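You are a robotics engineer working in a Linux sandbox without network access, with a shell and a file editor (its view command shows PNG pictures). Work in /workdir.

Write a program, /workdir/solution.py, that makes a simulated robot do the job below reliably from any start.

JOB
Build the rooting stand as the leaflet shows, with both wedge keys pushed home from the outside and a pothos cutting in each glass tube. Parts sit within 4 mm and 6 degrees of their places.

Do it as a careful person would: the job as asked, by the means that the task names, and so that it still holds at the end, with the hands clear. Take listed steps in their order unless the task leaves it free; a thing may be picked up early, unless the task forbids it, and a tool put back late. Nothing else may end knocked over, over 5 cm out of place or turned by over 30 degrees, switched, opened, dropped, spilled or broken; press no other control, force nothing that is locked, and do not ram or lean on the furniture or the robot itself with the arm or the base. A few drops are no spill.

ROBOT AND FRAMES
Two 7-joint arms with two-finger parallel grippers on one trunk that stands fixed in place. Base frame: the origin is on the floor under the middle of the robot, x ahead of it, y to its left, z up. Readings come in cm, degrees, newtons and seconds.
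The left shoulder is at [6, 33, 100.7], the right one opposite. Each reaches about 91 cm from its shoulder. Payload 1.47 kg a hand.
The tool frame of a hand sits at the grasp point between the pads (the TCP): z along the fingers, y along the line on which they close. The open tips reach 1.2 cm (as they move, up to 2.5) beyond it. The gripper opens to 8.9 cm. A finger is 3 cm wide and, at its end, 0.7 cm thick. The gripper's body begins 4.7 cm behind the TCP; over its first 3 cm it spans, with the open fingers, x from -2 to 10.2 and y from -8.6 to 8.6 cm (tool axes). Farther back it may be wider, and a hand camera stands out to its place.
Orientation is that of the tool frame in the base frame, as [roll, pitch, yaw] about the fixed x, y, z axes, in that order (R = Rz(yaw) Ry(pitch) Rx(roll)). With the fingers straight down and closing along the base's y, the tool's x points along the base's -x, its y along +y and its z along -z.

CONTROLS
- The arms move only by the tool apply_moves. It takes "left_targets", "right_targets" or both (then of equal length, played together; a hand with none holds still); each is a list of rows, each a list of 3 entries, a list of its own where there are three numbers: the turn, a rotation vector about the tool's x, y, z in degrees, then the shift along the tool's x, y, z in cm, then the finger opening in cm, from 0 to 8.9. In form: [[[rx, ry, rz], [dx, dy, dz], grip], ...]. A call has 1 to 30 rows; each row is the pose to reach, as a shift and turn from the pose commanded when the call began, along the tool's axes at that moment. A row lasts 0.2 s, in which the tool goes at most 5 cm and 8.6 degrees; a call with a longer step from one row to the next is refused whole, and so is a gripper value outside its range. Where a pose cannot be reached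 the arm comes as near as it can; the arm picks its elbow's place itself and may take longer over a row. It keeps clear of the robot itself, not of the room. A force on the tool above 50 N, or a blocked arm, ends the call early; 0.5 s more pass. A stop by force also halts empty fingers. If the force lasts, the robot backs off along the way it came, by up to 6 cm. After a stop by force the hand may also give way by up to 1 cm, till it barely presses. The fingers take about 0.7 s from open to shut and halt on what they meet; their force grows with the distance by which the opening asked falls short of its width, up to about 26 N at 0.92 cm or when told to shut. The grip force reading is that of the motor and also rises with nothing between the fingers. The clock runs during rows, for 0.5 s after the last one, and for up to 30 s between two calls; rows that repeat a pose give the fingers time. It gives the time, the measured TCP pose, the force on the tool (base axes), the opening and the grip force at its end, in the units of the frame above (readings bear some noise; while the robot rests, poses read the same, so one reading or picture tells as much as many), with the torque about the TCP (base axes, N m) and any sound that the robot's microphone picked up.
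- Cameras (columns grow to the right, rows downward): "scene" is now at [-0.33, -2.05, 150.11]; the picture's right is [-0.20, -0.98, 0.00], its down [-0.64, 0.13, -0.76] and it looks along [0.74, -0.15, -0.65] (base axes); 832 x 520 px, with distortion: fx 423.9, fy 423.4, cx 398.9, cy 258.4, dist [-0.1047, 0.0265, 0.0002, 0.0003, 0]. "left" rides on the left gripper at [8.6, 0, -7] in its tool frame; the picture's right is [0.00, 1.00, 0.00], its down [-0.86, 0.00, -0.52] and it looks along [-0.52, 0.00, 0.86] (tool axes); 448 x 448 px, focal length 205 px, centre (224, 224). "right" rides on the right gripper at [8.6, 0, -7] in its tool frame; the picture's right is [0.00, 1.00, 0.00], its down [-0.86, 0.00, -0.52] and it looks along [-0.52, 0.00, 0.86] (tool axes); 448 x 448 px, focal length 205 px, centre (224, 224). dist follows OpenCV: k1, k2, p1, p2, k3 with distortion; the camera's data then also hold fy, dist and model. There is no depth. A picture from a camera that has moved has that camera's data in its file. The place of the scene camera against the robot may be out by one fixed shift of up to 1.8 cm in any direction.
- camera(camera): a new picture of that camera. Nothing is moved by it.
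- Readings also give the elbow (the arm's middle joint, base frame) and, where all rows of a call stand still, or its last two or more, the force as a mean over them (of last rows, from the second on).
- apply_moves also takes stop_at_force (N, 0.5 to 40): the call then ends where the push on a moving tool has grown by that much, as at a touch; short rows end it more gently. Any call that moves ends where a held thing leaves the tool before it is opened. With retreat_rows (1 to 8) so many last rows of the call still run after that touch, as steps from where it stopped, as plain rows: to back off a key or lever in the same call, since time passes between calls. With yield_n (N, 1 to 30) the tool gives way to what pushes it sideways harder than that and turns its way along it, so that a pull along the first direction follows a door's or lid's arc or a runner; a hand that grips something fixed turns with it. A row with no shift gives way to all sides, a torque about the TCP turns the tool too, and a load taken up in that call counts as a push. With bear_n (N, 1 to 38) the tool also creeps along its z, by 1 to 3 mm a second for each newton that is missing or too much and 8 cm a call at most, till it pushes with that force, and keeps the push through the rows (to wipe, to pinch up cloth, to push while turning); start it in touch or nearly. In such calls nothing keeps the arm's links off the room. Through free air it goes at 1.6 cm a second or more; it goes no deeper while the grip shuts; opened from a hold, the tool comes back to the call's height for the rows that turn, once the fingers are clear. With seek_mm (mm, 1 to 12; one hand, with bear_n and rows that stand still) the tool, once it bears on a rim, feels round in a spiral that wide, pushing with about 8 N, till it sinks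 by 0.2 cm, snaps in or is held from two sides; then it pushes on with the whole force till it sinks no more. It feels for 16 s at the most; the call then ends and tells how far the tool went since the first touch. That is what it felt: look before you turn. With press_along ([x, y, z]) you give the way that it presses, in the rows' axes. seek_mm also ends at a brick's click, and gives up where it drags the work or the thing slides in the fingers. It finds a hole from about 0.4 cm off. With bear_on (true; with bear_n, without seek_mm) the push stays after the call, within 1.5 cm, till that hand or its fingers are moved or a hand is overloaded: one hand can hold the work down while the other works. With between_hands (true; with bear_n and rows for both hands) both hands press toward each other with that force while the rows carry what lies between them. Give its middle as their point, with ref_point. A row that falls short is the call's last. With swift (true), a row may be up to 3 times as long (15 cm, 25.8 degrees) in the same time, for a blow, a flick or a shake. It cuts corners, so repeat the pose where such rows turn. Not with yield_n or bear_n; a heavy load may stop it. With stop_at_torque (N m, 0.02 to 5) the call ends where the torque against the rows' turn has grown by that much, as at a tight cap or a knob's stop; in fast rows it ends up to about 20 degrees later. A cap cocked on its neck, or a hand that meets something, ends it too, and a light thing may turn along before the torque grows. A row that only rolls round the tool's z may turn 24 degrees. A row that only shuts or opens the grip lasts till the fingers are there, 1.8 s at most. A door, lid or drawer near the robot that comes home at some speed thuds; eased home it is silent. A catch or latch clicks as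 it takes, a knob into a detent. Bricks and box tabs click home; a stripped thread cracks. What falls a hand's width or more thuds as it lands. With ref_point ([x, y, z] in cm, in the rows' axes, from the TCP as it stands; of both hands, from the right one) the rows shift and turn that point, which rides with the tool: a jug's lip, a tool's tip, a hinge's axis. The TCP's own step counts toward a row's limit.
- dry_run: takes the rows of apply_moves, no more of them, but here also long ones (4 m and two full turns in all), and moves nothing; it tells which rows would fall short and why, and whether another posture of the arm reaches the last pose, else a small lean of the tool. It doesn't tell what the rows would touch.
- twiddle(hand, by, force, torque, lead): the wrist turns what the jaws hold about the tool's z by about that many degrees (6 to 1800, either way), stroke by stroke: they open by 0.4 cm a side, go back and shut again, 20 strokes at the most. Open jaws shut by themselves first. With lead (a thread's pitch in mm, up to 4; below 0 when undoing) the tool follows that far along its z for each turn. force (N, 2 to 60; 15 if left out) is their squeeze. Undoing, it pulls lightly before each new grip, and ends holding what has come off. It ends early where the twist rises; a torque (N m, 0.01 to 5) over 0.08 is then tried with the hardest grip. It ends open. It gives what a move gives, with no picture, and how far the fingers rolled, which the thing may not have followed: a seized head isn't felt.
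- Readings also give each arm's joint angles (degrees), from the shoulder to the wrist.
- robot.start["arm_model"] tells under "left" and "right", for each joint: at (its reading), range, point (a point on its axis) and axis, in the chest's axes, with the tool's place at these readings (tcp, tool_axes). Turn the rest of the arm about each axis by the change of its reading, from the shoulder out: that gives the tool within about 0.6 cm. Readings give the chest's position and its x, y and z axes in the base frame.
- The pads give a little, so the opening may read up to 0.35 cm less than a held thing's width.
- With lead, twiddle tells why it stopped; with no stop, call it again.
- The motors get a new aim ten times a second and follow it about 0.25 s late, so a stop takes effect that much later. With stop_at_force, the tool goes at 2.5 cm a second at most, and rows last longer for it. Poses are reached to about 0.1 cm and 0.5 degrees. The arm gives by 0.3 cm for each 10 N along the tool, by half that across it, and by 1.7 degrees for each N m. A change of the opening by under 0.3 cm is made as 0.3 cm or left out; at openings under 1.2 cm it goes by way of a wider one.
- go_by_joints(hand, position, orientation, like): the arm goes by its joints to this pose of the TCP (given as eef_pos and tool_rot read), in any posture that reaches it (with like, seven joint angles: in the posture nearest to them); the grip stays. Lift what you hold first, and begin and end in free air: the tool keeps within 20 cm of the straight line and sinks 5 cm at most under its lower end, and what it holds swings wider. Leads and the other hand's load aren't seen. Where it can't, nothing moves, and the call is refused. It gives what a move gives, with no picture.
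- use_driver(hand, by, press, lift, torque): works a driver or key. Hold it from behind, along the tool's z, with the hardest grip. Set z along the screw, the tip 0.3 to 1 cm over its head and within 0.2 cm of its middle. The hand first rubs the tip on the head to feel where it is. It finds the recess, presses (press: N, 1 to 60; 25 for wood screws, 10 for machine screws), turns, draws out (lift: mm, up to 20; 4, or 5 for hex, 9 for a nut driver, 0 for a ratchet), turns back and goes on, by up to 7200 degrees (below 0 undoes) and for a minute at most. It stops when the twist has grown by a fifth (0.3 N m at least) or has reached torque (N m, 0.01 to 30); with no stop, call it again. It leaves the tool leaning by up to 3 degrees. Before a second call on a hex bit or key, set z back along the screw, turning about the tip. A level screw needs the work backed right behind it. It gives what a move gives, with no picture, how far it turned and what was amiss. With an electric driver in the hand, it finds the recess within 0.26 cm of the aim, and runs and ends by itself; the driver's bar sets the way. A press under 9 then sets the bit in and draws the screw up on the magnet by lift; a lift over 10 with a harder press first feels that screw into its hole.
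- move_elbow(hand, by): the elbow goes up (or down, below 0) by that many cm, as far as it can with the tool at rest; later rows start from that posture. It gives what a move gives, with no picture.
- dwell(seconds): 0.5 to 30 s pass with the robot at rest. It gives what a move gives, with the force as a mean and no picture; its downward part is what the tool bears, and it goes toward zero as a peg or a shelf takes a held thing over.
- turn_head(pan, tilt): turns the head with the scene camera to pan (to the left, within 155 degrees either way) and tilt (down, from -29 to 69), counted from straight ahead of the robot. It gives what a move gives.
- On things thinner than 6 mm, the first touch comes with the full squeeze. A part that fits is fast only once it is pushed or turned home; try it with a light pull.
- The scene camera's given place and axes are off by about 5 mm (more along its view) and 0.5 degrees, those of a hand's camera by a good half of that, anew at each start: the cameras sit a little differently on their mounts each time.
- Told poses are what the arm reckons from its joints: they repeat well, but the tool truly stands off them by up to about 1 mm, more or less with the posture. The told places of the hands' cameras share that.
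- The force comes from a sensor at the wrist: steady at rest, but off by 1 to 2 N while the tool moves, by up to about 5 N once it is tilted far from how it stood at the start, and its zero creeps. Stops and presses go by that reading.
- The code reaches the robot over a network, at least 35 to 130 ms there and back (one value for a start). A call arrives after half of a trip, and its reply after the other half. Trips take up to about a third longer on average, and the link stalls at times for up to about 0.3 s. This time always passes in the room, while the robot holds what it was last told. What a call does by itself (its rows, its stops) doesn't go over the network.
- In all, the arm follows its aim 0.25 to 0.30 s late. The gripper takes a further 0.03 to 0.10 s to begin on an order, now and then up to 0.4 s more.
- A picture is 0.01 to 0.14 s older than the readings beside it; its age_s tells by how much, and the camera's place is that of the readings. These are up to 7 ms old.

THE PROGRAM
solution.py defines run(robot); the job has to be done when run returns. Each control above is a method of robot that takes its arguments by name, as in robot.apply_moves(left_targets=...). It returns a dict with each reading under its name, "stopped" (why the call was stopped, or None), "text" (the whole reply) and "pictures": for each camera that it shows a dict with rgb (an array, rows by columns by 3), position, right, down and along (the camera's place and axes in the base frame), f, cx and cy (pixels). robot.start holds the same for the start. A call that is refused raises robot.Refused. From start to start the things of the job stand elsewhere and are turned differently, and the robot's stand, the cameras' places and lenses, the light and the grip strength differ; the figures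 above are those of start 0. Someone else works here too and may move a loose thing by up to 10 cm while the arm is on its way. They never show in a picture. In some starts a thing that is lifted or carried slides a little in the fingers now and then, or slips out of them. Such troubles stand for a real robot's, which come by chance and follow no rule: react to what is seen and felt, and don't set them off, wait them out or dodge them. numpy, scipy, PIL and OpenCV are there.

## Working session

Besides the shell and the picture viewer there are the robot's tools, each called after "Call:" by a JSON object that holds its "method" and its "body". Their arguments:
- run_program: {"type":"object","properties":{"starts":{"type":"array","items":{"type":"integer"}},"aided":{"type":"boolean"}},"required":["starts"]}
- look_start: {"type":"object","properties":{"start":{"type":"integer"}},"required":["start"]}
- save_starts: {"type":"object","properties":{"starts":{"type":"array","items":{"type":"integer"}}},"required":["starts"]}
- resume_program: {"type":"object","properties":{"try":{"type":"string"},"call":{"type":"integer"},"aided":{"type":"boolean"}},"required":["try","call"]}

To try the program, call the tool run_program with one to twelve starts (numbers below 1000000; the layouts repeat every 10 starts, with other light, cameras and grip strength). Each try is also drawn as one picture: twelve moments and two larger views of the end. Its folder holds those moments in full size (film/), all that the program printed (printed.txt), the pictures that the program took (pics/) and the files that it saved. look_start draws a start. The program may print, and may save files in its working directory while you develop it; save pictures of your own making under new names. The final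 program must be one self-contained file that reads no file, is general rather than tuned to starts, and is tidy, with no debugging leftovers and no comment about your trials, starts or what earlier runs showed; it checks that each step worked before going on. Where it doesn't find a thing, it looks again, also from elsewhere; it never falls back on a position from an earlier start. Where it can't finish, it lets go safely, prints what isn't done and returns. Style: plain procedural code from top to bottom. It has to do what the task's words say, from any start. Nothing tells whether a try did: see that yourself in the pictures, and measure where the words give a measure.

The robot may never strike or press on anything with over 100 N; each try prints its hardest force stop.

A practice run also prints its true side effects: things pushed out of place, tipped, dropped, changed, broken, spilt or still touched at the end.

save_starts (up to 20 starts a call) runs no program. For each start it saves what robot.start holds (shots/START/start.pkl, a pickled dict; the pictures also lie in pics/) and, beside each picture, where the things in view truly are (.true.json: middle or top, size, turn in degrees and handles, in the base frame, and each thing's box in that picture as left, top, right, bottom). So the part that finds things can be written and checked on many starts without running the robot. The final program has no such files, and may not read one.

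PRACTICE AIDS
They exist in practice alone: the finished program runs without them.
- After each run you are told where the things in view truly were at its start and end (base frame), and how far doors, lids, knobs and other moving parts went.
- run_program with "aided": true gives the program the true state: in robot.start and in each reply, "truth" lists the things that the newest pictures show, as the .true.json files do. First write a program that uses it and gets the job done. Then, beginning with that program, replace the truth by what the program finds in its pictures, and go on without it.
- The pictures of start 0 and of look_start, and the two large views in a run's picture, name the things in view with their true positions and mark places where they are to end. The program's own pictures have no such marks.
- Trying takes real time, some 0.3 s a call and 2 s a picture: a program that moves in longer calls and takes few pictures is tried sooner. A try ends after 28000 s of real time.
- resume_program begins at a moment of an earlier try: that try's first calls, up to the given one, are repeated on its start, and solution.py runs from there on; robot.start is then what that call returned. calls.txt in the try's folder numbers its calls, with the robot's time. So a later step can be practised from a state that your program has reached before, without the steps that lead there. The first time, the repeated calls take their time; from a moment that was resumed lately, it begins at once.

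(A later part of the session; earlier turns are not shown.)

```bash
cd /workdir && cat src/a_base.py src/b_shapes.py
```

```text
"""Builds the rooting stand: uprights, two rails, wedge keys, glass tubes and cuttings.

Lengths are in cm and angles in degrees. Poses are 4 x 4 matrices in the base frame.
"""
from itertools import product

import cv2
import numpy as np
from scipy.optimize import least_squares
from scipy.spatial import ConvexHull
from scipy.spatial.transform import Rotation

UP = np.array([0.0, 0.0, 1.0])
HANDS = ("left", "right")
FULL_OPEN = 8.9

S = {}          # the robot, its last readings and what has been learnt about the cameras
THINGS = {}     # name -> shape, pose, what it sits on, and the hand that holds it (its pose is then in the tool frame)


class Trouble(Exception):
    """A step did not go as planned."""


# ---------------------------------------------------------------- poses

def turn(vector):
    return cv2.Rodrigues(np.radians(np.asarray(vector, float)))[0]


def turn_of(R):
    return Rotation.from_matrix(R).as_rotvec(degrees=True)


def frame(p=(0, 0, 0), R=None):
    T = np.eye(4)
    T[:3, 3] = p
    if R is not None:
        T[:3, :3] = R
    return T


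def flat(x, y, z, yaw):
    return frame((x, y, z), turn((0, 0, yaw)))


def inverse(T):
    return frame(-T[:3, :3].T @ T[:3, 3], T[:3, :3].T)


def apply(T, points):
    return np.asarray(points, float) @ T[:3, :3].T + T[:3, 3]


def shifted(T, by):
    return frame(T[:3, 3] + by, T[:3, :3])


def nudged(T, step, about=(0, 0, 0)):
    """T after a shift and a turn (six numbers) in its own axes, round a point of its own."""
    R, about = turn(step[3:]), np.asarray(about, float)
    return T @ frame(step[:3] + about - R @ about, R)


def unit(v):
    v = np.asarray(v, float)
    return v / (np.linalg.norm(v, axis=-1, keepdims=True) + 1e-12)


def wrap(angle, period=360.0):
    return (angle + period / 2) % period - period / 2


def heading(v):
    return float(np.degrees(np.arctan2(v[1], v[0])))


def along(T, towards):
    """The heading of a thing's length, taken the way that is nearer to a heading."""
    return towards + wrap(heading(T[:3, 0]) - towards, 180)


def angle_between(a, b):
    return float(np.degrees(np.arccos(np.clip(unit(a) @ unit(b), -1, 1))))


def tool_axes(azimuth, tilt):
    """Fingers down, then swung out towards the azimuth by the tilt, with the camera on the upper side."""
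    return turn((0, 0, azimuth)) @ turn((0, -tilt, 0)) @ np.diag([1.0, -1.0, -1.0])


# ---------------------------------------------------------------- shapes
# Every shape is a set of prisms. Points along their edges are what is matched to the pictures.

CELL = 0.04


def rectangle(half_x, half_y, x=0.0, y=0.0):
    return np.array([(-half_x, -half_y), (half_x, -half_y), (half_x, half_y), (-half_x, half_y)]) + (x, y)


def circle(radius, x=0.0):
    a = np.linspace(0, 2 * np.pi, 24, endpoint=False)
    return radius * np.c_[np.cos(a), np.sin(a)] + (x, 0)


def ring_samples(ring, spacing, corner):
    """Points on a closed line with its direction there; lines of many corners are circles."""
    after, before = np.roll(ring, -1, 0), np.roll(ring, 1, 0)
    if len(ring) >= 24:
        return ring, unit(after - before)
    points, ways = [], []
    for a, b in zip(ring, after):
        length = np.linalg.norm(b - a)
        margin = min(corner, 0.35 * length) / length
        count = max(2, round(length / spacing))
        points += [a + (b - a) * t for t in np.linspace(margin, 1 - margin, count)]
        ways += [unit(b - a)] * count
    return np.array(points), np.array(ways)


def prism(outline, holes, z0, z1, axes=np.eye(3), spacing=0.6, corner=0.6, ribs=False, blind=False):
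    """An outline (anticlockwise) with holes, drawn out from z0 to z1 along the last of the axes.

    An edge point holds its place, its direction, the normals of its two faces and the way to its twin
    on the other side of the prism.
    """
    rows = []
    for ring, inner in [(outline, False)] + [(h[::-1], True) for h in holes]:
        points, ways = ring_samples(ring, spacing * (0.7 if inner else 1), 0.22 if inner else corner)
        for z, face in ((z1, UP), (z0, -UP))[:1 if inner and blind else 2]:
            twin = face * (z0 - z1) * (not (inner and blind))
            rows += [np.r_[p, z, w, 0, face, w[1], -w[0], 0, twin] for p, w in zip(points, ways)]
        for a, b, c in zip(np.roll(ring, 1, 0), ring, np.roll(ring, -1, 0)):
            u, v = unit(b - a), unit(c - b)
            if ribs and u[0] * v[1] - u[1] * v[0] > 0.5:
                rows += [np.r_[b, z, UP, u[1], -u[0], 0, v[1], -v[0], 0, 0, 0, 0] for z in np.linspace(z0, z1, 7)[1:-1]]
    low, high = np.min(outline, 0), np.max(outline, 0)
    mask = np.zeros(np.ceil((high - low) / CELL).astype(int)[::-1] + 1, np.uint8)
    for ring, value in [(outline, 1)] + [(h, 0) for h in holes]:
        cv2.fillPoly(mask, [np.round((ring - low) / CELL).astype(np.int32)], value)
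    return dict(edges=np.array(rows).reshape(-1, 5, 3) @ axes.T, axes=axes, mask=mask,
                low=np.r_[low, z0], high=np.r_[high, z1])


def shape(*prisms, barrels=(), clear=False, level=None, rings=(), falls=()):
    """Barrels (radius, z0, z1) are round sides, whose outline depends on the eye. Clear things hide nothing.

    Rings (radius, z) mark room that the thing takes up beyond its prisms. Falls are the turns after which it can lie.
    """
    edges = np.vstack([p["edges"] for p in prisms])
    points = np.vstack([edges[:, 0]] + [np.c_[circle(r)[::2], np.full(12, z)] for r, z in rings])
    return dict(prisms=() if clear else prisms, edges=edges, points=points, low=points.min(0), high=points.max(0),
                barrels=barrels, level=level or points[:, 2].max(), falls=[turn(fall) for fall in falls])


def board(length, width, thickness, slot, blind=False):
    holes = [circle(1.42, x) for x in HOLES] + [rectangle(0.65, slot / 2, x) for x in (-SLOT, SLOT)]
    return shape(prism(rectangle(length / 2, width / 2), holes, 0, thickness, blind=blind), falls=[(0, 0, 0)][blind:])


HOLES = np.array([-7.2, -2.4, 2.4, 7.2])        # along the base and the rails
SLOT, WEB = 11.2, 1.95                          # the slots' place, and the wood between two holes
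RACK_HOLES = np.array([-8.1, -2.7, 2.7, 8.1])   # along the two holders
BASE_TOP, RAIL = 2.4, 1.27
TENON, WIDE_STEP, LONG_STEP, UPRIGHT_TOP = 1.5, 5.0, 10.7, 14.88
KEY_HEAD, KEY_TOP = 0.42, 2.4                   # where the head begins along the key, and its height
TUBE_TOP = 13.5
CORK, PLUG, STEM = 1.62, 1.2, 5.6               # the cork's cap above its seat, its plug and the stem below

STEPS = [(1.28, 0), (1.28, TENON), (2.6, TENON), (2.6, WIDE_STEP), (1.78, WIDE_STEP), (1.78, LONG_STEP - 0.15),
         (1.63, LONG_STEP), (1.28, LONG_STEP), (1.28, UPRIGHT_TOP - 0.45), (1.04, UPRIGHT_TOP)]
SHAPES = {
    "base": board(28.0, 9.2, BASE_TOP, 2.7, blind=True),
    "wide rail": board(27.0, 5.6, RAIL, 3.7),
    "long rail": board(31.2, 4.6, RAIL, 2.7),
    "upright": shape(prism(np.array(STEPS + [(-y, z) for y, z in STEPS[::-1]]), [rectangle(0.66, 0.55, 0, 12.45)],
                           -0.59, 0.59, np.array([[0, 0, 1.0], [1, 0, 0], [0, 1, 0]]), 0.45, 0.25, ribs=True),
                     falls=[(0, 0, 0), (0, -90, 0), (98, 0, 0)]),
    "key": shape(prism(np.array([(-2, 0), (2, 0), (2, KEY_TOP), (KEY_HEAD, KEY_TOP), (KEY_HEAD, 0.78), (-2, 0.54)]), [],
                       -0.58, 0.58, np.array([[1.0, 0, 0], [0, 0, -1], [0, 1, 0]]), 0.25, 0.2, ribs=True), level=0.5,
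                 falls=[(0, 0, 0), (90, 0, 0), (-90, 0, 0), (0, 90, 0), (0, 180, 0), (0, 143, 0)]),
    "block": shape(prism(rectangle(5.5, 4.0), [rectangle(0.73, 1.43, x) for x in (-2.8, 2.8)], 0, 1.8, blind=True)),
    "tube holder": shape(prism(rectangle(11.0, 2.6), [circle(1.48, x) for x in RACK_HOLES], 0, 3.0, blind=True)),
    "cutting holder": shape(prism(rectangle(11.6, 2.6), [], 6.6, 7.4), prism(rectangle(11.6, 2.6), [], 0, 0.8)),
    "tube": shape(prism(circle(1.345), [circle(1.03)], TUBE_TOP - 0.05, TUBE_TOP, blind=True), prism(circle(1.06), [], 0, 0.2),
                  barrels=[(1.32, 2.0, TUBE_TOP - 0.5)], clear=True, rings=[(1.3, z) for z in range(1, 13)],
                  falls=[(0, 0, 0), (0, -90, 0)]),
    "cutting": shape(prism(circle(1.6), [], 0, CORK), prism(circle(0.98), [], -PLUG, 0), falls=[(0, -90, 0), (0, -115, 0)],
                     barrels=[(1.6, 0.3, CORK - 0.3), (0.19, -STEM + 0.5, -PLUG - 0.3)],
                     rings=[(0.4, -STEM), (1.0, -PLUG), (1.0, 3), (1.8, 4), (1.8, 5), (1.7, 6), (1.5, 7.6)]),
}


def add(name, T, on=None):
    """Enters a thing; its name is that of its shape, with a number behind it where there are several."""
    THINGS[name] = dict(name=name, shape=SHAPES[name.rstrip(" 1234")], T=T, on=on, hand=None,
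                        match=0.0, count=0, pivot=(0, 0, 0), lost=False, alarms=0, slots=[])
    return THINGS[name]


def family(name):
    """A thing and all that sits on it."""
    return [THINGS[name]] + [t for child in THINGS.values() if child["on"] == name for t in family(child["name"])]


def put(name, T):
    """Gives a thing a new pose and carries along what sits on it."""
    change = T @ np.linalg.inv(THINGS[name]["T"])
    for thing in family(name):
        thing["T"] = change @ thing["T"]


def pose(name):
    """The present pose of a thing in the base frame."""
    thing = THINGS[name]
    return tool_pose(thing["hand"]) @ thing["T"] if thing["hand"] else thing["T"]



def lose(name):
    """Forgets where a thing is, but for the spot near which it has to be."""
    T = flat(*pose(name)[:2, 3], -100, heading(pose(name)[:3, 0]))
    THINGS[name].update(T=T, hand=None, on=None, pivot=(0, 0, 0), lost=True)
```

```bash
cd /workdir && cat src/c_vision.py
```

```text
# ---------------------------------------------------------------- pictures

EDGE_NOISE = 0.5                                            # pixels
WOBBLE = np.array([0.03, 0.03, 0.03, 0.06, 0.06, 0.06])     # of a reading of the tool's pose
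MOUNT_SLACK = np.array([0.2, 0.2, 0.4, 0.3, 0.3, 0.3])   # of a camera on its hand


def tool_pose(hand):
    R = Rotation.from_euler("xyz", S["last"][hand + "_tool_rot"], degrees=True).as_matrix()
    return frame(S["last"][hand + "_eef_pos"], R)


def opening(hand):
    return S["last"][hand + "_grip_width"]


def picture(hand):
    """A picture from a hand's camera, with the state of both hands and of what they hold."""
    shot = S["robot"].camera(camera=hand)["pictures"][hand]
    return dict(hand=hand, image=shot["rgb"].astype(np.float32), f=shot["f"], wobble=np.zeros(6),
                centre=np.array([shot["cx"], shot["cy"]]) - 0.5,
                tool={h: tool_pose(h) for h in HANDS}, width={h: opening(h) for h in HANDS})


def camera_pose(view):
    return nudged(view["tool"][view["hand"]] @ S["camera"][view["hand"]], S["mount"][view["hand"]] + view["wobble"])


def to_pixels(view, local):
    return local[..., :2] / np.maximum(local[..., 2:], 0.5) * view["f"] + view["centre"]


def project(view, points):
    return to_pixels(view, apply(inverse(camera_pose(view)), points))


def sample(image, pixels, outside=0.0):
    grid = pixels.astype(np.float32).reshape(len(pixels), -1, 2)
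    values = cv2.remap(image, grid, None, cv2.INTER_LINEAR, borderValue=outside)
    return values.reshape(pixels.shape[:-1] + image.shape[2:])


def pose_in(view, thing):
    """The pose of a thing in the base frame at the time of a picture."""
    if thing["hand"] is None:
        return thing["T"]
    tool, camera = view["tool"][thing["hand"]], S["camera"][thing["hand"]]
    if thing["hand"] == view["hand"]:
        tool = nudged(tool @ camera, view["wobble"]) @ inverse(camera)
    return tool @ thing["T"]


def blocked(solid, T, points, eye):
    """Which of the points a prism with pose T hides from the eye."""
    into = inverse(T @ frame(R=solid["axes"]))
    start = apply(into, points)
    way = apply(into, eye) - start + 1e-9
    a, b = (solid["low"] - start) / way, (solid["high"] - start) / way
    near, far = np.maximum(np.minimum(a, b).max(1), 0), np.minimum(np.maximum(a, b).min(1), 1)
    hit = near < far
    if hit.any() and solid["mask"] is not None:
        t = near[hit, None] + (far - near)[hit, None] * np.linspace(0.01, 0.99, 16)
        cell = np.round((start[hit, None, :2] + t[..., None] * way[hit, None, :2] - solid["low"][:2]) / CELL)
        cell = np.clip(cell.astype(int), 0, np.array(solid["mask"].shape[::-1]) - 1)
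        hit[hit] = solid["mask"][cell[..., 1], cell[..., 0]].any(1)
    return hit


def tip_reach(width):
    """How far the finger tips reach beyond the TCP at an opening."""
    return float(np.interp(width, (0, 1.5, 3, 4.5, 6, 7.5, 8.9), (2.5, 2.53, 2.48, 2.35, 2.1, 1.72, 1.2)))


def hand_boxes(width, grow=0.0):
    """Boxes (low, high) round the fingers, their links and the gripper's body, in the tool frame."""
    tip, half = tip_reach(width), width / 2
    sides = [((-1.6, half, tip - 1.2), (1.6, half + 0.75, tip)),
             ((-1.6, half, tip - 4.2), (1.6, half + 1.15, tip - 1.2)),
             ((-1.6, half + 0.3, tip - 6.0), (1.6, half + 2.4, tip - 3.4)),
             ((-1.6, half + 0.3, -8.5), (1.6, half + 4.8, tip - 5.2))]
    boxes = sides + [((a[0], -b[1], a[2]), (b[0], -a[1], b[2])) for a, b in sides]
    boxes += [((-3.2, -5.6, -16), (3.2, 5.6, -7.3)), ((-6.5, -2.5, -17), (-3, 2.5, -9.5)),
              ((-5.0, -5.0, -32), (5.0, 5.0, -16))]
    return [(np.array(a) - grow, np.array(b) + grow) for a, b in boxes]


def hidden_by_hands(view, points, pixels, grow=0.15):
    height, width = view["image"].shape[:2]
    hidden = (pixels < 4).any(1) | (pixels > (width - 5, height - 5)).any(1)
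    hidden |= pixels[:, 1] > 372 + 55 * np.clip((abs(pixels[:, 0] - 224) - 130) / 94, 0, 1) ** 2
    eye = camera_pose(view)[:3, 3]
    for hand in HANDS:
        for low, high in hand_boxes(view["width"][hand], grow):
            hidden |= blocked(dict(low=low, high=high, axes=np.eye(3), mask=None), view["tool"][hand], points, eye)
    return hidden


def leafy(view, pixels):
    """Which of the pixels lie on or beside a leaf."""
    if "leaves" not in view:
        red, green, blue = cv2.GaussianBlur(view["image"], (0, 0), 1.0).transpose(2, 0, 1)
        view["leaves"] = cv2.dilate(np.float32(green > 1.25 * np.maximum(red, blue) + 4), np.ones((5, 5)))
    return sample(view["leaves"], pixels) > 0.5


def with_flanks(form, eye):
    """The edge points of a shape, with the outline that its round sides have for an eye."""
    edges = [form["edges"]]
    for (radius, z0, z1), side in product(form["barrels"], (-1, 1)):
        R = turn(UP * (heading(eye) + side * np.degrees(np.arccos(radius / max(radius, np.hypot(*eye[:2]))))))
        edges += [[[R @ (radius, 0, z), UP, R @ (1, 0.1, 0), R @ (1, -0.1, 0), 0 * UP]] for z in np.arange(z0, z1, 0.3)]
    return np.vstack(edges)


def visible_edges(view, thing):
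    """The edge points of a thing that should show in a picture: place and direction in its own frame, and weight."""
    T, camera = pose_in(view, thing), camera_pose(view)
    eye = apply(inverse(T), camera[:3, 3])
    point, way, face_a, face_b, twin = with_flanks(thing["shape"], eye).transpose(1, 0, 2)
    sight = unit(eye - point)
    a, b = (face_a * sight).sum(1), (face_b * sight).sum(1)
    outline = (a > 0) != (b > 0)
    pixel, normal = edge_geometry(view, thing, point, way)[1:3]
    apart = abs(((project(view, apply(T, point + twin)) - pixel) * normal).sum(1)) + 9 * ~twin.any(1)
    keep = (outline | ((np.minimum(a, b) > 0) & (apart > 3))) & (abs((way * sight).sum(1)) < 0.95)
    world = apply(T, point + 0.06 * (face_a + face_b))
    local = apply(inverse(camera), world)
    stem = point[:, 2] < -PLUG
    keep &= (local[:, 2] > 2) & (stem | ~leafy(view, pixel))
    keep[keep] = ~hidden_by_hands(view, world[keep], to_pixels(view, local[keep]))
    for other in THINGS.values():
        for solid in other["shape"]["prisms"] * bool(keep.any()):
            keep[keep] = ~blocked(solid, pose_in(view, other), world[keep], camera[:3, 3])
    return point[keep], way[keep], np.where(outline[keep], 1.0, 0.5)


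def edge_geometry(view, thing, point, way):
    """Edge points in the camera's frame, their pixels, the edges' normals there, and pixels along these per cm."""
    M = inverse(camera_pose(view)) @ pose_in(view, thing)
    local = apply(M, point)
    pixel = to_pixels(view, local)
    along = unit(to_pixels(view, apply(M, point + 0.01 * way)) - pixel)
    normal = np.c_[-along[:, 1], along[:, 0]]
    slope = np.stack([((to_pixels(view, local + 0.01 * e) - pixel) * normal).sum(1) * 100 for e in np.eye(3)], 1)
    return local, pixel, normal, slope


def nearest_edges(view, pixel, normal, reach):
    """For each pixel, how far along its normal the picture's edge lies, and how strong that edge is."""
    s = np.arange(-reach - 2.5, reach + 2.51, 0.5)
    along = np.c_[normal[:, 1], -normal[:, 0]]
    line = pixel[:, None] + s[:, None] * normal[:, None]
    profile = sum(sample(view["image"], line + k * along[:, None]) for k in (-1, 0, 1)) / 3
    rise = (profile[:, 4:] - profile[:, :-4] + 1.5 * (profile[:, 3:-1] - profile[:, 1:-3])) / 3.5
    strength = np.sqrt((rise ** 2).sum(2) / 3 + 2 * rise.var(2))
    left, middle, right = strength[:, :-2], strength[:, 1:-1], strength[:, 2:]
    s = s[3:-3]
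    merit = np.where((middle >= left) & (middle > right), np.sqrt(middle) * np.exp(-(s / reach) ** 2), 0)
    best, rows = merit.argmax(1), np.arange(len(pixel))
    left, middle, right = left[rows, best], middle[rows, best], right[rows, best]
    offset = s[best] + 0.25 * np.clip((left - right) / (left - 2 * middle + right - 1e-6), -1, 1)
    contrast = 100 * middle / (profile[rows, best + 3].mean(1) + 40)
    return offset, np.where(merit[rows, best] > 0, contrast, 0)


def lever(slope, arm):
    """Change of pixel distances with a shift (cm) and a turn (degrees), for points at the given arms."""
    return np.c_[slope, np.radians(np.cross(arm, slope))]


def fit(views, slacks, reaches=(3, 2, 1.5, 1.5), mounts=False):
    """Moves the named things, each within its slack, till their edges lie on the edges in the pictures.

    What sits on a thing moves with it. With mounts, the cameras' places on the hands are found as well.
    Each thing gets a "match": the share of its edge points that lie on an edge in the pictures. The result is
    that share for the first thing's lengthwise or crosswise edges, whichever is less.
    """
    names = list(slacks)
    members = [(i, t) for i, name in enumerate(names) for t in family(name)]
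    start = [THINGS[name]["T"].copy() for name in names]
    slack = np.concatenate(list(slacks.values()) + [WOBBLE * (len(views) > 1)] * len(views) + [MOUNT_SLACK * mounts] * 2)
    slack += 1e-5
    x = np.concatenate([np.zeros(6 * (len(names) + len(views)))] + [S["mount"][h] * mounts for h in HANDS])
    for view in views:
        view["wobble"] = np.zeros(6)
    for round_, reach in enumerate(reaches):
        if round_ in (0, 2):
            seen = [(j, i, k, *visible_edges(view, t)) for j, view in enumerate(views) for k, (i, t) in enumerate(members)]
        rows = [np.zeros((0, len(x) + 3))]
        for j, i, k, point, way, trust in (entry for entry in seen if len(entry[3]) > 2):
            view, thing = views[j], members[k][1]
            local, pixel, normal, slope = edge_geometry(view, thing, point, way)
            offset, contrast = nearest_edges(view, pixel, normal, reach)
            into = inverse(pose_in(view, THINGS[names[i]])) @ camera_pose(view)
            J = np.zeros((len(point), len(x) // 6, 6))
            J[:, i] = lever(slope @ into[:3, :3].T, apply(into, local) - THINGS[names[i]]["pivot"])
            J[:, len(names) + j] = -lever(slope, local) * (thing["hand"] != view["hand"])
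            J[:, HANDS.index(view["hand"]) - 2] = -lever(slope, local)
            weight = trust * np.clip((contrast - 1.5) / 4, 0, 1)
            rows.append(np.c_[J.reshape(len(point), -1), offset, weight, np.full(len(point), k)])
        rows = np.vstack(rows)
        J, (offset, weight, owner) = rows[:, :-3], rows[:, -3:].T
        step = np.zeros(len(x))
        for scale in reach * np.array([0.8, 0.5, 0.3, 0.25]):
            w = weight / (1 + ((offset - J @ step) / scale) ** 2) ** 2 / EDGE_NOISE ** 2
            step = np.linalg.solve(J.T @ (J * w[:, None]) + np.diag(slack ** -2.0), J.T @ (w * offset) - x / slack ** 2)
        x += step
        blocks = x.reshape(-1, 6).copy()
        for i, name in enumerate(names):
            put(name, nudged(start[i], blocks[i], THINGS[name]["pivot"]))
        for j, view in enumerate(views):
            view["wobble"] = blocks[len(names) + j]
        if mounts:
            S["mount"] = dict(zip(HANDS, blocks[-2:]))
    good = (abs(offset - J @ step) < 0.7) & (weight > 0.1)
    for k, (_, thing) in enumerate(members):
        thing["count"] = int((owner == k).sum())
        thing["match"] = float(good[owner == k].sum() / max(thing["count"], 1))
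    telling = unit(J[:, :3])[:, :2] ** 2
    return float(((good @ telling) / (telling.sum(0) + 2)).min())


def match(name, doubt=5):
    """How well a thing, with all that sits on it, lay on the edges in the last fit. Doubt tells against few points."""
    things = family(name)
    return sum(t["match"] * t["count"] for t in things) / (sum(t["count"] for t in things) + doubt)


# ---------------------------------------------------------------- searching the table

GRID = np.stack(np.meshgrid(np.arange(44, 90, 0.25), np.arange(-46, 48, 0.25), indexing="ij"), -1)
KERNEL = np.stack(np.meshgrid(*[np.arange(-70, 71) / 4] * 2, indexing="ij"), -1)
FOUND = 0.45                                            # the least match of a thing that counts as found
RESTING = np.array([0.3, 0.3, 0.06, 0.03, 0.03, 1.5])   # the slack of a thing on the table whose place is known,
LYING = np.array([1.0, 1.0, 0.03, 0.05, 0.05, 6.0])     # of one whose place is a guess,
ASKEW = np.array([0.6, 0.6, 0.6, 5.0, 5.0, 5.0])        # of one that may lie on something else,
LOOSE = np.array([0.1, 0.1, 0.05, 1.5, 1.5, 1.0])       # of one that has dropped into a slot,
SEATED = np.array([0.05, 0.05, 0.04, 0.4, 0.4, 1.0])    # and of a part that sits in another


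def on_plane(view, image, z):
    """A picture as it falls on a level plane over the table, and where the plane shows in it."""
    points = np.c_[GRID.reshape(-1, 2), np.full(GRID.size // 2, z)]
    pixels = project(view, points)
    few = np.s_[::4, ::4]
    shown = ~hidden_by_hands(view, points.reshape(*GRID.shape[:2], 3)[few].reshape(-1, 3),
                             pixels.reshape(GRID.shape)[few].reshape(-1, 2), 0.4)
    shown = shown.reshape(GRID[few].shape[:2]).repeat(4, 0).repeat(4, 1)
    return sample(image, pixels.reshape(GRID.shape)), shown


def tint(view):
    """For each pixel, from 0 to 1, how surely its colour is not the table's."""
    if "tint" not in view:
        light = np.log(cv2.GaussianBlur(view["image"], (0, 0), 0.8) + 6)
        table, shown = on_plane(view, light, S["table"])
        table = table[shown & (table[..., 2] > np.median(table[shown][:, 2]))]
        hue = np.linalg.norm(np.diff(light - np.median(table - table[:, :1], 0), axis=2), axis=2)
        dark = np.median(table[:, 1]) - light[..., 1]
        view["tint"] = np.clip(np.maximum((hue - 0.035) / 0.05, (dark - 0.85) / 0.2), 0, 1).astype(np.float32)
    return view["tint"]


def cover(views, height):
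    """For each picture, a map of where something is at a height over the table; masked where it is hidden."""
    maps, shown = zip(*[on_plane(view, tint(view), S["table"] + height) for view in views])
    return np.ma.array(maps, mask=~np.array(shown))


def beyond(name, T, grid):
    """How far the cells of a grid lie outside the patch that a thing with pose T stands over."""
    sides = ConvexHull(apply(T, THINGS[name]["shape"]["points"])[:, :2]).equations
    return (grid @ sides[:, :2].T + sides[:, 2]).max(-1)


def footprint(name, margin):
    return (beyond(name, pose(name), GRID) < margin) & ~np.bool_(THINGS[name]["lost"])


def candidates(views, form, taken, count):
    """The poses on the table at which a patch of the shape's size stands out best."""
    covered = cover(views, form["level"]).mean(0).filled(0.5).astype(np.float32)
    yaws = np.arange(0, 180, 180 / min(90, round(form["high"][0] * 8)))
    scores = []
    for yaw in yaws:
        off = (abs(KERNEL @ turn((0, 0, yaw))[:2, :2]) - form["high"][:2]).max(-1)
        inside, band = (off < 0) & (off > -0.9), (off > 0.3) & (off < 1.3)
        kernel = np.float32(inside / inside.sum() - band / band.sum())
        scores.append(cv2.filter2D(covered, -1, kernel, borderType=cv2.BORDER_REPLICATE))
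    best, yaw = np.max(scores, 0), yaws[np.argmax(scores, 0)]
    for name in taken:
        best[footprint(name, 0.3)] = -1
    poses = []
    for _ in range(count):
        cell = np.unravel_index(best.argmax(), best.shape)
        if best[cell] > 0.25:
            poses.append(flat(*GRID[cell], S["table"], yaw[cell]))
        best[np.linalg.norm(GRID - GRID[cell], axis=-1) < 2.0] = -1
    return poses


def brightness(view):
    return np.log(cv2.GaussianBlur(view["image"], (0, 0), 0.7) + 25)


def changed(view):
    """For each pixel, up to 1, how much it differs from the survey's picture from the same place, if there is one."""
    for first in S["surveyed"]:
        if abs(first["tool"][first["hand"]] - view["tool"][view["hand"]]).max() < 0.3:
            now, then, near = brightness(view), brightness(first), np.ones((3, 3))
            change = np.maximum(now - cv2.dilate(then, near), cv2.erode(then, near) - now).clip(0).sum(2)
            return cv2.dilate(np.clip(cv2.GaussianBlur(change, (0, 0), 2) * 5 - 0.6, 0.1, 1), np.ones((7, 7)))
    return 1.0


def strange_edges(view, name):
    """For each pixel, the direction of new edges near it (as a doubled angle), save those of the other known things."""
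    dy, dx = np.gradient(brightness(view), axis=(0, 1))
    weight = changed(view) / ((dx * dx + dy * dy).sum(2) + 0.003)
    field = np.dstack([(dx * dx - dy * dy).sum(2) * weight, (2 * dx * dy).sum(2) * weight])
    for thing in THINGS.values():
        point, way, _ = visible_edges(view, thing)
        for ends in project(view, apply(pose_in(view, thing), point[:, None] + way[:, None] * [[-0.3], [0.3]])):
            if thing["name"] != name:
                cv2.line(field, *np.round(ends).astype(int).tolist(), (0, 0), 4)
    return np.float32(field)


def tops(name, limit):
    """A map of how high the other things stand over the table, leaving out those that are higher than a limit."""
    heights = np.zeros(GRID.shape[:2], np.float32)
    for thing in THINGS.values():
        top = apply(thing["T"], thing["shape"]["points"])[:, 2].max() - S["table"]
        if thing["name"] != name and 0 < top < limit:
            heights = np.maximum(heights, np.float32(top * footprint(thing["name"], -0.3)))
    return heights


def cells(points):
    return (points[..., 1::-1] - GRID[0, 0, ::-1]) * 4


def let_down(guesses, hull, layers):
    """Turns and places for guesses (x, y, roll, pitch, yaw, layer), each resting on one of two maps of heights."""
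    R = np.float32(Rotation.from_euler("xyz", guesses[:, 2:5], degrees=True).as_matrix().transpose(0, 2, 1))
    place, under = np.float32(guesses[:, None, :3] * (1, 1, 0)), hull @ R
    below = np.where(guesses[:, 5:] > 0, *[sample(layer, cells(under + place)) for layer in layers])
    place[:, 0, 2] = S["table"] + (below - under[..., 2]).max(1)
    return R, place


def evidence(view, field, points, ways):
    """How well each of many sets of edge points lies along the edges of a picture."""
    pixel = project(view, points)
    u, v = np.moveaxis(unit(project(view, points + 0.1 * ways) - pixel), -1, 0)
    found = sample(field, pixel)
    return (found[..., 0] * (v * v - u * u) - found[..., 1] * 2 * u * v).mean(1)


def fallen_poses(views, name):
    """Likely poses of a thing that has fallen, any way up, on the table or on other things.

    Random poses near its last place are let down; those whose edges show best are kept and varied, ever more finely.
    """
    form, random, poses = THINGS[name]["shape"], np.random.default_rng(), []
    fields, low, high = [strange_edges(view, name) for view in views], tops(name, 4), tops(name, 99)
    inland = cv2.erode(np.float32(S["bare"] & (GRID[..., 0] < 85)), np.ones((9, 9)))
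    spread = np.array([0.12, 0.12, 2.0 * (not form["barrels"]), 1.2, 9 / abs(form["points"]).max(), 0])
    for fall in form["falls"]:
        edges = with_flanks(form, 30 * fall[2])
        edges = random.permutation(edges[(edges[:, 2:4] @ fall[2]).max(1) > 0.3 * edges[:, 4].any(1) - 0.01])[:50]
        centre, hull = edges[:, 0].mean(0), random.permutation(form["edges"][:, 0])[:60]
        point, way, hull = (np.float32(p @ fall.T) for p in (edges[:, 0] - centre, edges[:, 1], hull - centre))
        stands = np.ptp(hull[:, 2]) > 8     # a tall thing may lean, with its foot in a hole
        layers, lean = ([low, np.minimum(low, 0.6)], 16) if stands else ([low, high], 8)
        guesses = random.normal(size=(30000, 6)) * (8, 8, lean * spread[2] / 2, lean, 400, 1)
        guesses[:, :2] += pose(name)[:2, 3]
        guesses[::3, 2:4] = 0
        for blur in (3.5, 2.8, 2.2, 1.6, 1.2):
            R, place = let_down(guesses, hull, layers)
            score = sum(evidence(view, cv2.GaussianBlur(field, (0, 0), blur), point @ R + place, way @ R)
                        for view, field in zip(views, fields))
            order = np.argsort(-score * sample(inland, cells(place))[:, 0])[:3000]
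            kinds = np.round(guesses[order][:, [0, 1, 4]] / (1.5, 1.5, 30))
            kept = order[np.sort(np.unique(kinds, axis=0, return_index=True)[1])][:int(30 * blur)]
            changes = random.normal(size=(80, len(kept), 6)) * blur * spread
            guesses = np.vstack([guesses[kept], *(guesses[kept] + changes)])
        poses += [frame(place[k, 0], R[k].T @ fall) @ frame(-centre) for k in kept[:5]]
    return poses


def on_table(name, T, up=None):
    """A pose of a thing on the table, tipped to the nearest way in which it can lie, or till a given side is up."""
    form = THINGS[name]["shape"]
    if up is None:
        up = max((fall[2] for fall in form["falls"]), key=lambda side: side @ T[2, :3], default=UP)
    T = nudged(T, np.r_[0, 0, 0, unit(np.cross(up, T[2, :3])) * angle_between(up, T[2, :3])], form["points"].mean(0))
    return shifted(T, (S["table"] - apply(T, form["edges"][:, 0])[:, 2].min()) * UP)


def middle_of(name):
    return apply(pose(name), THINGS[name]["shape"]["points"].mean(0))


def toppled(name):
    return pose(name)[2, 2] < 0.7


def perched(name):
    """Whether a thing rests on something else than the table."""
    points = THINGS[name]["shape"]["edges"][:, 0]
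    return abs(apply(pose(name), points) - apply(on_table(name, pose(name)), points)).max() > 0.5


def overlaps(name):
    """Whether a thing would take up the room of another."""
    core = 0.3 * middle_of(name) + 0.7 * apply(pose(name), THINGS[name]["shape"]["points"])
    others = set(THINGS) - {thing["name"] for thing in family(name)}
    inside = sum(blocked(solid, pose(n), core, core + 0.01).mean() for n in others for solid in THINGS[n]["shape"]["prisms"])
    return inside > 0.15 or any(np.linalg.norm(middle_of(name) - middle_of(n)) < 1.2 for n in others)


def level_slack(name, slack):
    """The slack of a thing on the table, in its own axes. One that may rock or lean has more."""
    if name[:-2] == "cutting" or perched(name):
        return ASKEW / 2
    return (slack.reshape(2, 3) @ abs(pose(name)[:3, :3])).ravel()


def search(views, name, taken, needed=FOUND):
    """Looks for a thing all over the table, away from the things that are taken. Tells whether it was found.

    Once the table is known, a part is also looked for lying about, and in the slots into which it may have dropped.
    """
    thing, before = THINGS[name], pose(name)

    def trial(T, slack, on=None):
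        put(name, T)
        fit(views, {name: level_slack(name, slack) if slack is LYING else slack}, (5, 3, 2, 1.5))
        return match(name, 35) - 0.05 * (slack is ASKEW) - 0.5 * (not on and overlaps(name)), thing["T"], on

    trials = [trial(pose(on) @ local, LOOSE, on) for on, local in thing["slots"]]
    if name in SEEN_BY:
        for T in candidates(views, thing["shape"], taken, 6) + [on_table(name, before, UP)]:
            for half_turn in (0, 180)[:1 + name.startswith("key")]:
                trials.append(trial(flat(*T[:3, 3], along(T, heading(before[:3, 0])) + half_turn), LYING))
    put(name, before)
    if "bare" in S and thing["shape"]["falls"] and max([t[0] for t in trials], default=0) < 0.75:
        for T in fallen_poses(views, name):
            trials.append(trial(T, ASKEW))
            trials.append(trial(on_table(name, thing["T"]), LYING))
    score, T, on = max(trials, key=lambda t: t[0])
    put(name, T if score > needed else before)
    thing.update(lost=score <= needed, on=on if score > needed else None)
    S['trials'] = [(round(t[0], 2), t[2], t[1][:3, 3].round(1).tolist()) for t in sorted(trials, key=lambda t: -t[0])]  # DEBUG
    return score > needed
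```

```bash
cd /workdir && cat src/d_motion.py src/e_find.py
```

```text
# ---------------------------------------------------------------- arms

SHOULDER = {"left": np.array([6.0, 33.0, 100.7]), "right": np.array([6.0, -33.0, 100.7])}
ARM = 64.0      # from the shoulder to the wrist, with a little in reserve
CAMERA_BOXES = [((6.5, -2.5, -11.5), (11.5, 2.5, -5.5)), ((3.0, -1.5, -17.0), (11.5, 1.5, -9.0))]


def arm_chain(hand, angles):
    """The tool's pose, and a point on each joint's axis, for seven joint angles."""
    model, chest = S["robot"].start["arm_model"][hand], np.array(S["robot"].start["chest position"])
    T, points = frame(chest), []
    for point, axis, angle, at in zip(model["point"], model["axis"], angles, model["at"]):
        points.append(apply(T, point))
        R = turn(unit(axis) * (angle - at))
        T = T @ frame(point - R @ point, R)
    return T @ frame(model["tcp"], np.array(model["tool_axes"]).T), np.array(points)


def stretch(hand, T):
    """How far the wrist has to be from the shoulder at least, for a pose of the tool."""
    shoulder = apply(inverse(T), SHOULDER[hand])
    return float(np.hypot(np.hypot(shoulder[0], shoulder[1]) - 7.6, shoulder[2] + 24.7))


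def posture(hand, T):
    """Joint angles for a pose, with the elbow up and the joints well inside their ranges."""
    limits = np.array(S["robot"].start["arm_model"][hand]["range"])

    def misfit(q):
        reached, points = arm_chain(hand, q)
        error = inverse(T) @ reached
        return np.r_[error[:3, 3], 20 * cv2.Rodrigues(error[:3, :3])[0].ravel(),
                     0.002 * q[2], 0.001 * q[4], 0.0005 * q[6], 0.004 * (132 - points[3, 2])]

    trials = [least_squares(misfit, [10, 20, 0, 100, j5, 30, j7], bounds=(limits[:, 0] + 8, limits[:, 1] - 8),
                            max_nfev=40) for j5, j7 in ((0, 0), (50, -80), (-50, 80))]
    return [float(q) for q in min(trials, key=lambda trial: trial.cost).x]


def force(hand):
    return np.array(S["last"][hand + "_ft_force"])


def torque(hand):
    return np.array(S["last"][hand + "_ft_torque"])


def note(hand, reply, aim):
    """Keeps the readings, and the pose that the arm was last told, which its next rows count from."""
    S["last"] = reply
    error = inverse(tool_pose(hand)) @ aim
    slack = 0.3 + 0.03 * np.linalg.norm(force(hand))
    reached = np.linalg.norm(error[:3, 3]) < slack and np.linalg.norm(turn_of(error[:3, :3])) < 5 * slack
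    S["aim"][hand] = aim if reached and not reply["stopped"] else tool_pose(hand)
    return reply["stopped"] or ("fell short" if np.linalg.norm(error[:3, 3]) > 0.9 else None)


def azimuth_of(T):
    return wrap(heading(T[:3, 1]) + 90)


def between(a, b, step):
    """Poses on the straight way from one pose to another, close enough for rows. The hand swings by way of the front."""
    swing = azimuth_of(b) - azimuth_of(a)
    swing = wrap(swing) if abs(swing) > 300 else swing
    shift, spin = b[:3, 3] - a[:3, 3], turn_of(a[:3, :3].T @ turn(-swing * UP) @ b[:3, :3])
    count = int(max(1, np.ceil(np.linalg.norm(shift) / step), np.ceil((np.linalg.norm(spin) + abs(swing)) / 7)))
    return [frame(a[:3, 3] + shift * t, turn(swing * t * UP) @ a[:3, :3] @ turn(spin * t))
            for t in np.arange(1, count + 1) / count]


def through(poses, step):
    return [T for a, b in zip(poses, poses[1:]) for T in between(a, b, step)]


def move(hand, *goals, step=2.5, **options):
    """Takes the tool through the poses on straight lines. Gives the reason if it was stopped.

    Of several calls the last is a full one, which gives the arm room to find a posture that reaches the end.
    """
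    path = through((S["aim"][hand], *goals), step)
    for last in range(len(path), 0, -30)[::-1]:
        part = path[:last][-30:]
        steps = [inverse(S["aim"][hand]) @ T for T in part]
        rows = [[turn_of(T[:3, :3]).tolist(), T[:3, 3].tolist(), S["grip"][hand]] for T in steps]
        stopped = note(hand, S["robot"].apply_moves(**{hand + "_targets": rows}, **options), part[-1])
        if stopped:
            return stopped
    return None


def travel(hand, goal):
    """Goes to a pose in free air by the joints, which also brings the arm into a good posture."""
    try:
        reply = S["robot"].go_by_joints(hand=hand, position=goal[:3, 3].tolist(), like=posture(hand, goal),
                                        orientation=Rotation.from_matrix(goal[:3, :3]).as_euler("xyz", True).tolist())
    except S["robot"].Refused:
        return move(hand, goal)
    return note(hand, reply, goal)


def grip(hand, width):
    S["grip"][hand] = float(np.clip(width, 0, FULL_OPEN))
    rows = [[[0, 0, 0], [0, 0, 0], S["grip"][hand]]]
    note(hand, S["robot"].apply_moves(**{hand + "_targets": rows}), S["aim"][hand])
    return opening(hand)


def viewpoint(hand, target, distance, azimuth, tilt=31.0):
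    """The tool pose at which the hand's camera looks at a point from a distance."""
    R, camera = tool_axes(azimuth, tilt), S["camera"][hand]
    return frame(np.asarray(target, float) - R @ (camera[:3, 3] + distance * camera[:3, 2]), R)


# ---------------------------------------------------------------- keeping clear

def cloud(*left_out):
    """Points on all the things that stand on the table."""
    return np.vstack([[(0, 0, -100.0)]] + [apply(t["T"], t["shape"]["points"]) for t in THINGS.values()
                                           if t["hand"] is None and t["name"] not in left_out])


def box_gap(points, low, high):
    return float(np.linalg.norm(np.maximum(np.maximum(low - points, points - high), 0), axis=1).min())


def hand_gap(T, width, points):
    """How near the hand comes to the points. The finger tips, which are placed exactly, count as a little smaller."""
    local = apply(inverse(T), points)
    local = np.vstack([local[np.linalg.norm(local - (0, 0, -10), axis=1) < 25], (99, 0, 0)])
    gaps = [box_gap(local, np.array(low), np.array(high)) for low, high in hand_boxes(width) + CAMERA_BOXES]
    corners = [apply(T, (x, y, z))[2] - S["table"] for x, z in ((-6.5, -9.5), (11.5, -5.5), (-5, -32)) for y in (-3, 3)]
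    return min(gaps + corners)


def load_gap(T, name, points):
    """How near a held thing comes to the points, or to low things on the table, for a pose of the tool."""
    form, T = THINGS[name]["shape"], T @ THINGS[name]["T"]
    height = apply(T, form["points"])[:, 2].min() - S["table"]
    return min(box_gap(apply(inverse(T), points), form["low"], form["high"]), height - 2)


def ceiling():
    return cloud()[:, 2].max()


def go(hand, goal, width=None):
    """Takes the empty hand up, over everything, and down to a pose. The fingers get their width before it comes down."""
    now, level, points = S["aim"][hand], max(ceiling(), S["table"] + 15) + 9, cloud()
    width = width or opening(hand)
    near = np.linalg.norm(now[:3, 3] - goal[:3, 3]) < 12 and angle_between(now[:3, 0], goal[:3, 0]) < 35
    over = now
    if not (near and min(hand_gap(T, max(width, opening(hand)), points) for T in between(now, goal, 1.5)) > 1.0):
        if now[2, 3] < level - 1:
            move(hand, raised(hand, now, level))
        over = raised(hand, goal, level)
        travel(hand, over)
    if abs(opening(hand) - width) > 0.2:
        grip(hand, width)
    if over is not goal:
        move(hand, goal)


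def raised(hand, T, level):
    """A pose brought up to a level, and drawn in towards the shoulder as far as the arm's reach needs."""
    if T[2, 3] > level - 1:
        return T
    T = shifted(T, UP * (level - T[2, 3]))
    inwards = unit((SHOULDER[hand] - T[:3, 3]) * (1, 1, 0))
    return shifted(T, inwards * 1.1 * max(0, stretch(hand, T) - ARM + 0.5))


def begin(robot):
    S.clear()
    THINGS.clear()
    S.update(robot=robot, last=robot.start, table=74.0, mount={h: np.zeros(6) for h in HANDS}, camera={}, homes=[])
    S["aim"] = {h: tool_pose(h) for h in HANDS}
    S["grip"] = {h: min(opening(h), FULL_OPEN) for h in HANDS}
    for hand in HANDS:
        shot = robot.start["pictures"][hand]
        u, _, v = np.linalg.svd(np.c_[shot["right"], shot["down"], shot["along"]])
        S["camera"][hand] = inverse(tool_pose(hand)) @ frame(shot["position"], u @ v)


# ---------------------------------------------------------------- finding the things

LOOKOUTS = {"left": [((58, 28), 32, 0), ((63, 6), 33, -15), ((68, 26), 31, 35)],
            "right": [((57, -30), 34, 0), ((66, -20), 34, 15), ((62, -2), 33, 65)]}
PARKED = {"left": ((47, 36, 29), 0, 31), "right": ((54, -29, 27), 70, 70)}     # from where the right hand watches
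SEEN_BY = {"base": "left", "wide rail": "left", "long rail": "left", "block": "left",
           "tube holder": "right", "cutting holder": "right", "key 1": "left", "key 2": "left"}
NEARBY = [0 * UP] + [(0.5 if angle % 60 else 0.25) * turn(angle * UP)[:, 0]
                     for angle in sorted(range(0, 360, 30), key=lambda angle: angle % 60)]
LEANS = (0, -12, -6, 6, 12)     # of an upright in the block


def other(hand):
    return HANDS[hand == "left"]


def held_by(hand):
    return next((name for name, thing in THINGS.items() if thing["hand"] == hand), None)


def park(hand):
    """Takes a hand, with what it may hold, to its own side."""
    place, azimuth, tilt = PARKED[hand]
    place, name = place + S["table"] * UP, held_by(hand)
    if name:
        carry(name, frame(place + (12, np.sign(place[1]) * 4, 0), S["aim"][hand][:3, :3]) @ THINGS[name]["T"])
    elif np.linalg.norm(S["aim"][hand][:3, 3] - place) > 1:
        go(hand, frame(place, tool_axes(azimuth, tilt)))


def overview(hand, aside=0.0):
    """Pictures of the hand's half of the table from above."""
    park(other(hand))
    views = []
    for (x, y), distance, azimuth in LOOKOUTS[hand]:
        go(hand, viewpoint(hand, (x - aside, y + aside, S["table"] + 1), distance, azimuth + 4 * aside), FULL_OPEN)
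        views.append(picture(hand))
    return views


def roots():
    return [name for name, thing in THINGS.items() if thing["on"] is None and thing["hand"] is None]


def root(name):
    return root(THINGS[name]["on"]) if THINGS[name]["on"] else name


def leaning(T, lean):
    return nudged(T, np.array([0, 0, 0, 0, lean, 0.0]), (0, 0, 0.7))


def enter(name):
    """Enters a thing that is still to be found, with what it holds."""
    nowhere = flat(*SHOULDER[SEEN_BY[name]][:2], -100, 0 if "holder" in name else 90)
    add(name, nowhere)
    contents = {"block": ("upright", (-2.8, 2.8), 0.3), "tube holder": ("tube", RACK_HOLES, 0.6),
                "cutting holder": ("cutting", RACK_HOLES, 7.4)}
    if name in contents:
        kind, places, z = contents[name]
        for k, x in enumerate(places):
            slots = [(name, leaning(flat(x, 0, z, 0), lean)) for lean in (LEANS if name == "block" else [0])]
            add(f"{kind} {k + 1}", nowhere @ slots[0][1], name)["slots"] = slots


def survey():
    """Finds all the things, the height of the table and the cameras' places on the hands."""
    for hand in HANDS:
        move(hand, raised(hand, S["aim"][hand], S["table"] + 29))
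    views = {hand: overview(hand) for hand in HANDS[::-1]}
    S["surveyed"] = views["left"] + views["right"]
    for name, hand in SEEN_BY.items():
        taken = roots()
        enter(name)
        if not search(views[hand], name, taken):
            find_again(name)
        fit(views["left"] + views["right"], {name: RESTING for name in roots()}, mounts=True)
    park("right")
    close = []
    for azimuth, tilt in ((-70, 31), (10, 55)):
        go("left", viewpoint("left", apply(pose("base"), (0, 0, 1)) - (3, 0, 0), 24, azimuth, tilt))
        close.append(picture("left"))
    views = views["left"] + views["right"] + close + [picture("right")]
    fit(views, {name: RESTING + (0, 0, 0.5, 0, 0, 0) for name in roots()}, mounts=True)
    S["table"] = float(np.mean([pose(name)[2, 3] for name in ("base", "wide rail", "long rail")]))
    for name in roots():
        put(name, flat(*pose(name)[:2, 3], S["table"], heading(pose(name)[:3, 0])))
    fit(views, {name: RESTING for name in roots()}, mounts=True)
    for name in roots():
        THINGS[name]["lost"] = match(name) < FOUND
    S["bare"] = cover(views[:-1], 0).min(0).filled(1) < 0.5
    S["bare"] |= np.any([footprint(name, 1.0) for name in roots()], 0)
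    S["bare"] = cv2.medianBlur(np.uint8(S["bare"]), 7) > 0
    S["homes"] = [pose("base")] * 2


def base_is_off():
    """Whether the base has been moved from its place, where both hands reach it, and may still be slid back."""
    return any(np.linalg.norm(pose("base")[:3, 3] - T[:3, 3]) > 1.5 for T in S["homes"]) and not THINGS["wide rail"]["on"]


def look_for(name):
    """Searches the table for a thing, from one set of places after another. Tells whether it was found.

    If it is found where it was, the alarm was false, and less is asked of its match from then on.
    """
    before, views = pose(name), []
    first = HANDS[int(before[1, 3] < -5)]
    for hand, aside, needed in zip((first, other(first)) * 2, (0, 0, 4, 4), (0.6, 0.52, FOUND, FOUND)):
        if not held_by(hand):
            views = views[-3:] + overview(hand, aside)
            if search(views, name, [n for n in roots() if n != name], needed):
                break
    dbg('   LOOKED FOR', name, THINGS[name]['lost'], S.get('trials')[:4], _f(pose(name)[:3, 3]))  # DEBUG
    THINGS[name]["alarms"] += np.linalg.norm(pose(name)[:3, 3] - before[:3, 3]) < 0.7
    if name == "base" and base_is_off():
        raise Trouble("the base has been moved")
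    return not THINGS[name]["lost"]


def find_again(name):
    if not look_for(name):
        raise Trouble(f"the {name} was not found")


def still_there(name, views):
    """Tells whether a thing shows where it was or close by, and makes its pose more exact."""
    bottom = root(name)
    before, trials = pose(bottom) if perched(bottom) else on_table(bottom, pose(bottom)), []
    for shift in NEARBY:
        put(bottom, shifted(before, shift))
        weaker = fit(views, {bottom: level_slack(bottom, RESTING)}, (4, 3, 2, 1.5))
        trials.append(((weaker + match(bottom)) / 2 - 0.05 * shift.any(), pose(bottom)))
        if trials[-1][0] > 0.66:
            break
    score, T = max(trials, key=lambda trial: trial[0])
    there = score > 0.47 - 0.07 * min(THINGS[bottom]["alarms"], 2) and np.linalg.norm(T[:3, 3] - before[:3, 3]) < 0.8
    put(bottom, T if there else before)
    dbg('   there?', name, '%.2f %.2f' % (score, match(name)), THINGS[name]['count'], len(trials), (T[:3, 3] - before[:3, 3]).round(2), '%.2f' % wrap(heading(T[:3, 0]) - heading(before[:3, 0])))  # DEBUG
    return there


def all_in_place(views):
    """Tells whether all that should show in the pictures does. What does not is looked for."""
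    missing = []
    for name in roots():
        before = pose(name)
        fit(views, {name: level_slack(name, RESTING)}, (4, 3, 2, 1.5))
        put(name, before)
        if match(name) < 0.28 and THINGS[name]["count"] >= 25 and THINGS[name]["alarms"] < 2:
            missing.append(name)
            dbg('   MISSING', name, '%.2f' % match(name), THINGS[name]['count'])  # DEBUG
    for name in missing:
        look_for(name)
    return not missing


def leans_anew(name, views):
    """An upright stands loosely in the block. Tells whether it shows with another lean than it had, and gives it that."""
    if THINGS[name]["on"] != "block":
        return False
    before, trials = pose(name), []
    for lean in LEANS:
        put(name, leaning(before, lean))
        fit(views, {name: LOOSE * (1, 1, 1, 0.2, 1, 1)}, (4, 3, 2, 1.5))
        trials.append((match(name) - 0.25 * (lean != 0), pose(name)))
    score, T = max(trials, key=lambda trial: trial[0])
    anew = score > 0.3 and angle_between(T[:3, 2], before[:3, 2]) > 3
    put(name, T if anew else before)
    dbg('   lean?', name, _f([t[0] for t in trials]), anew)  # DEBUG
    return anew
```

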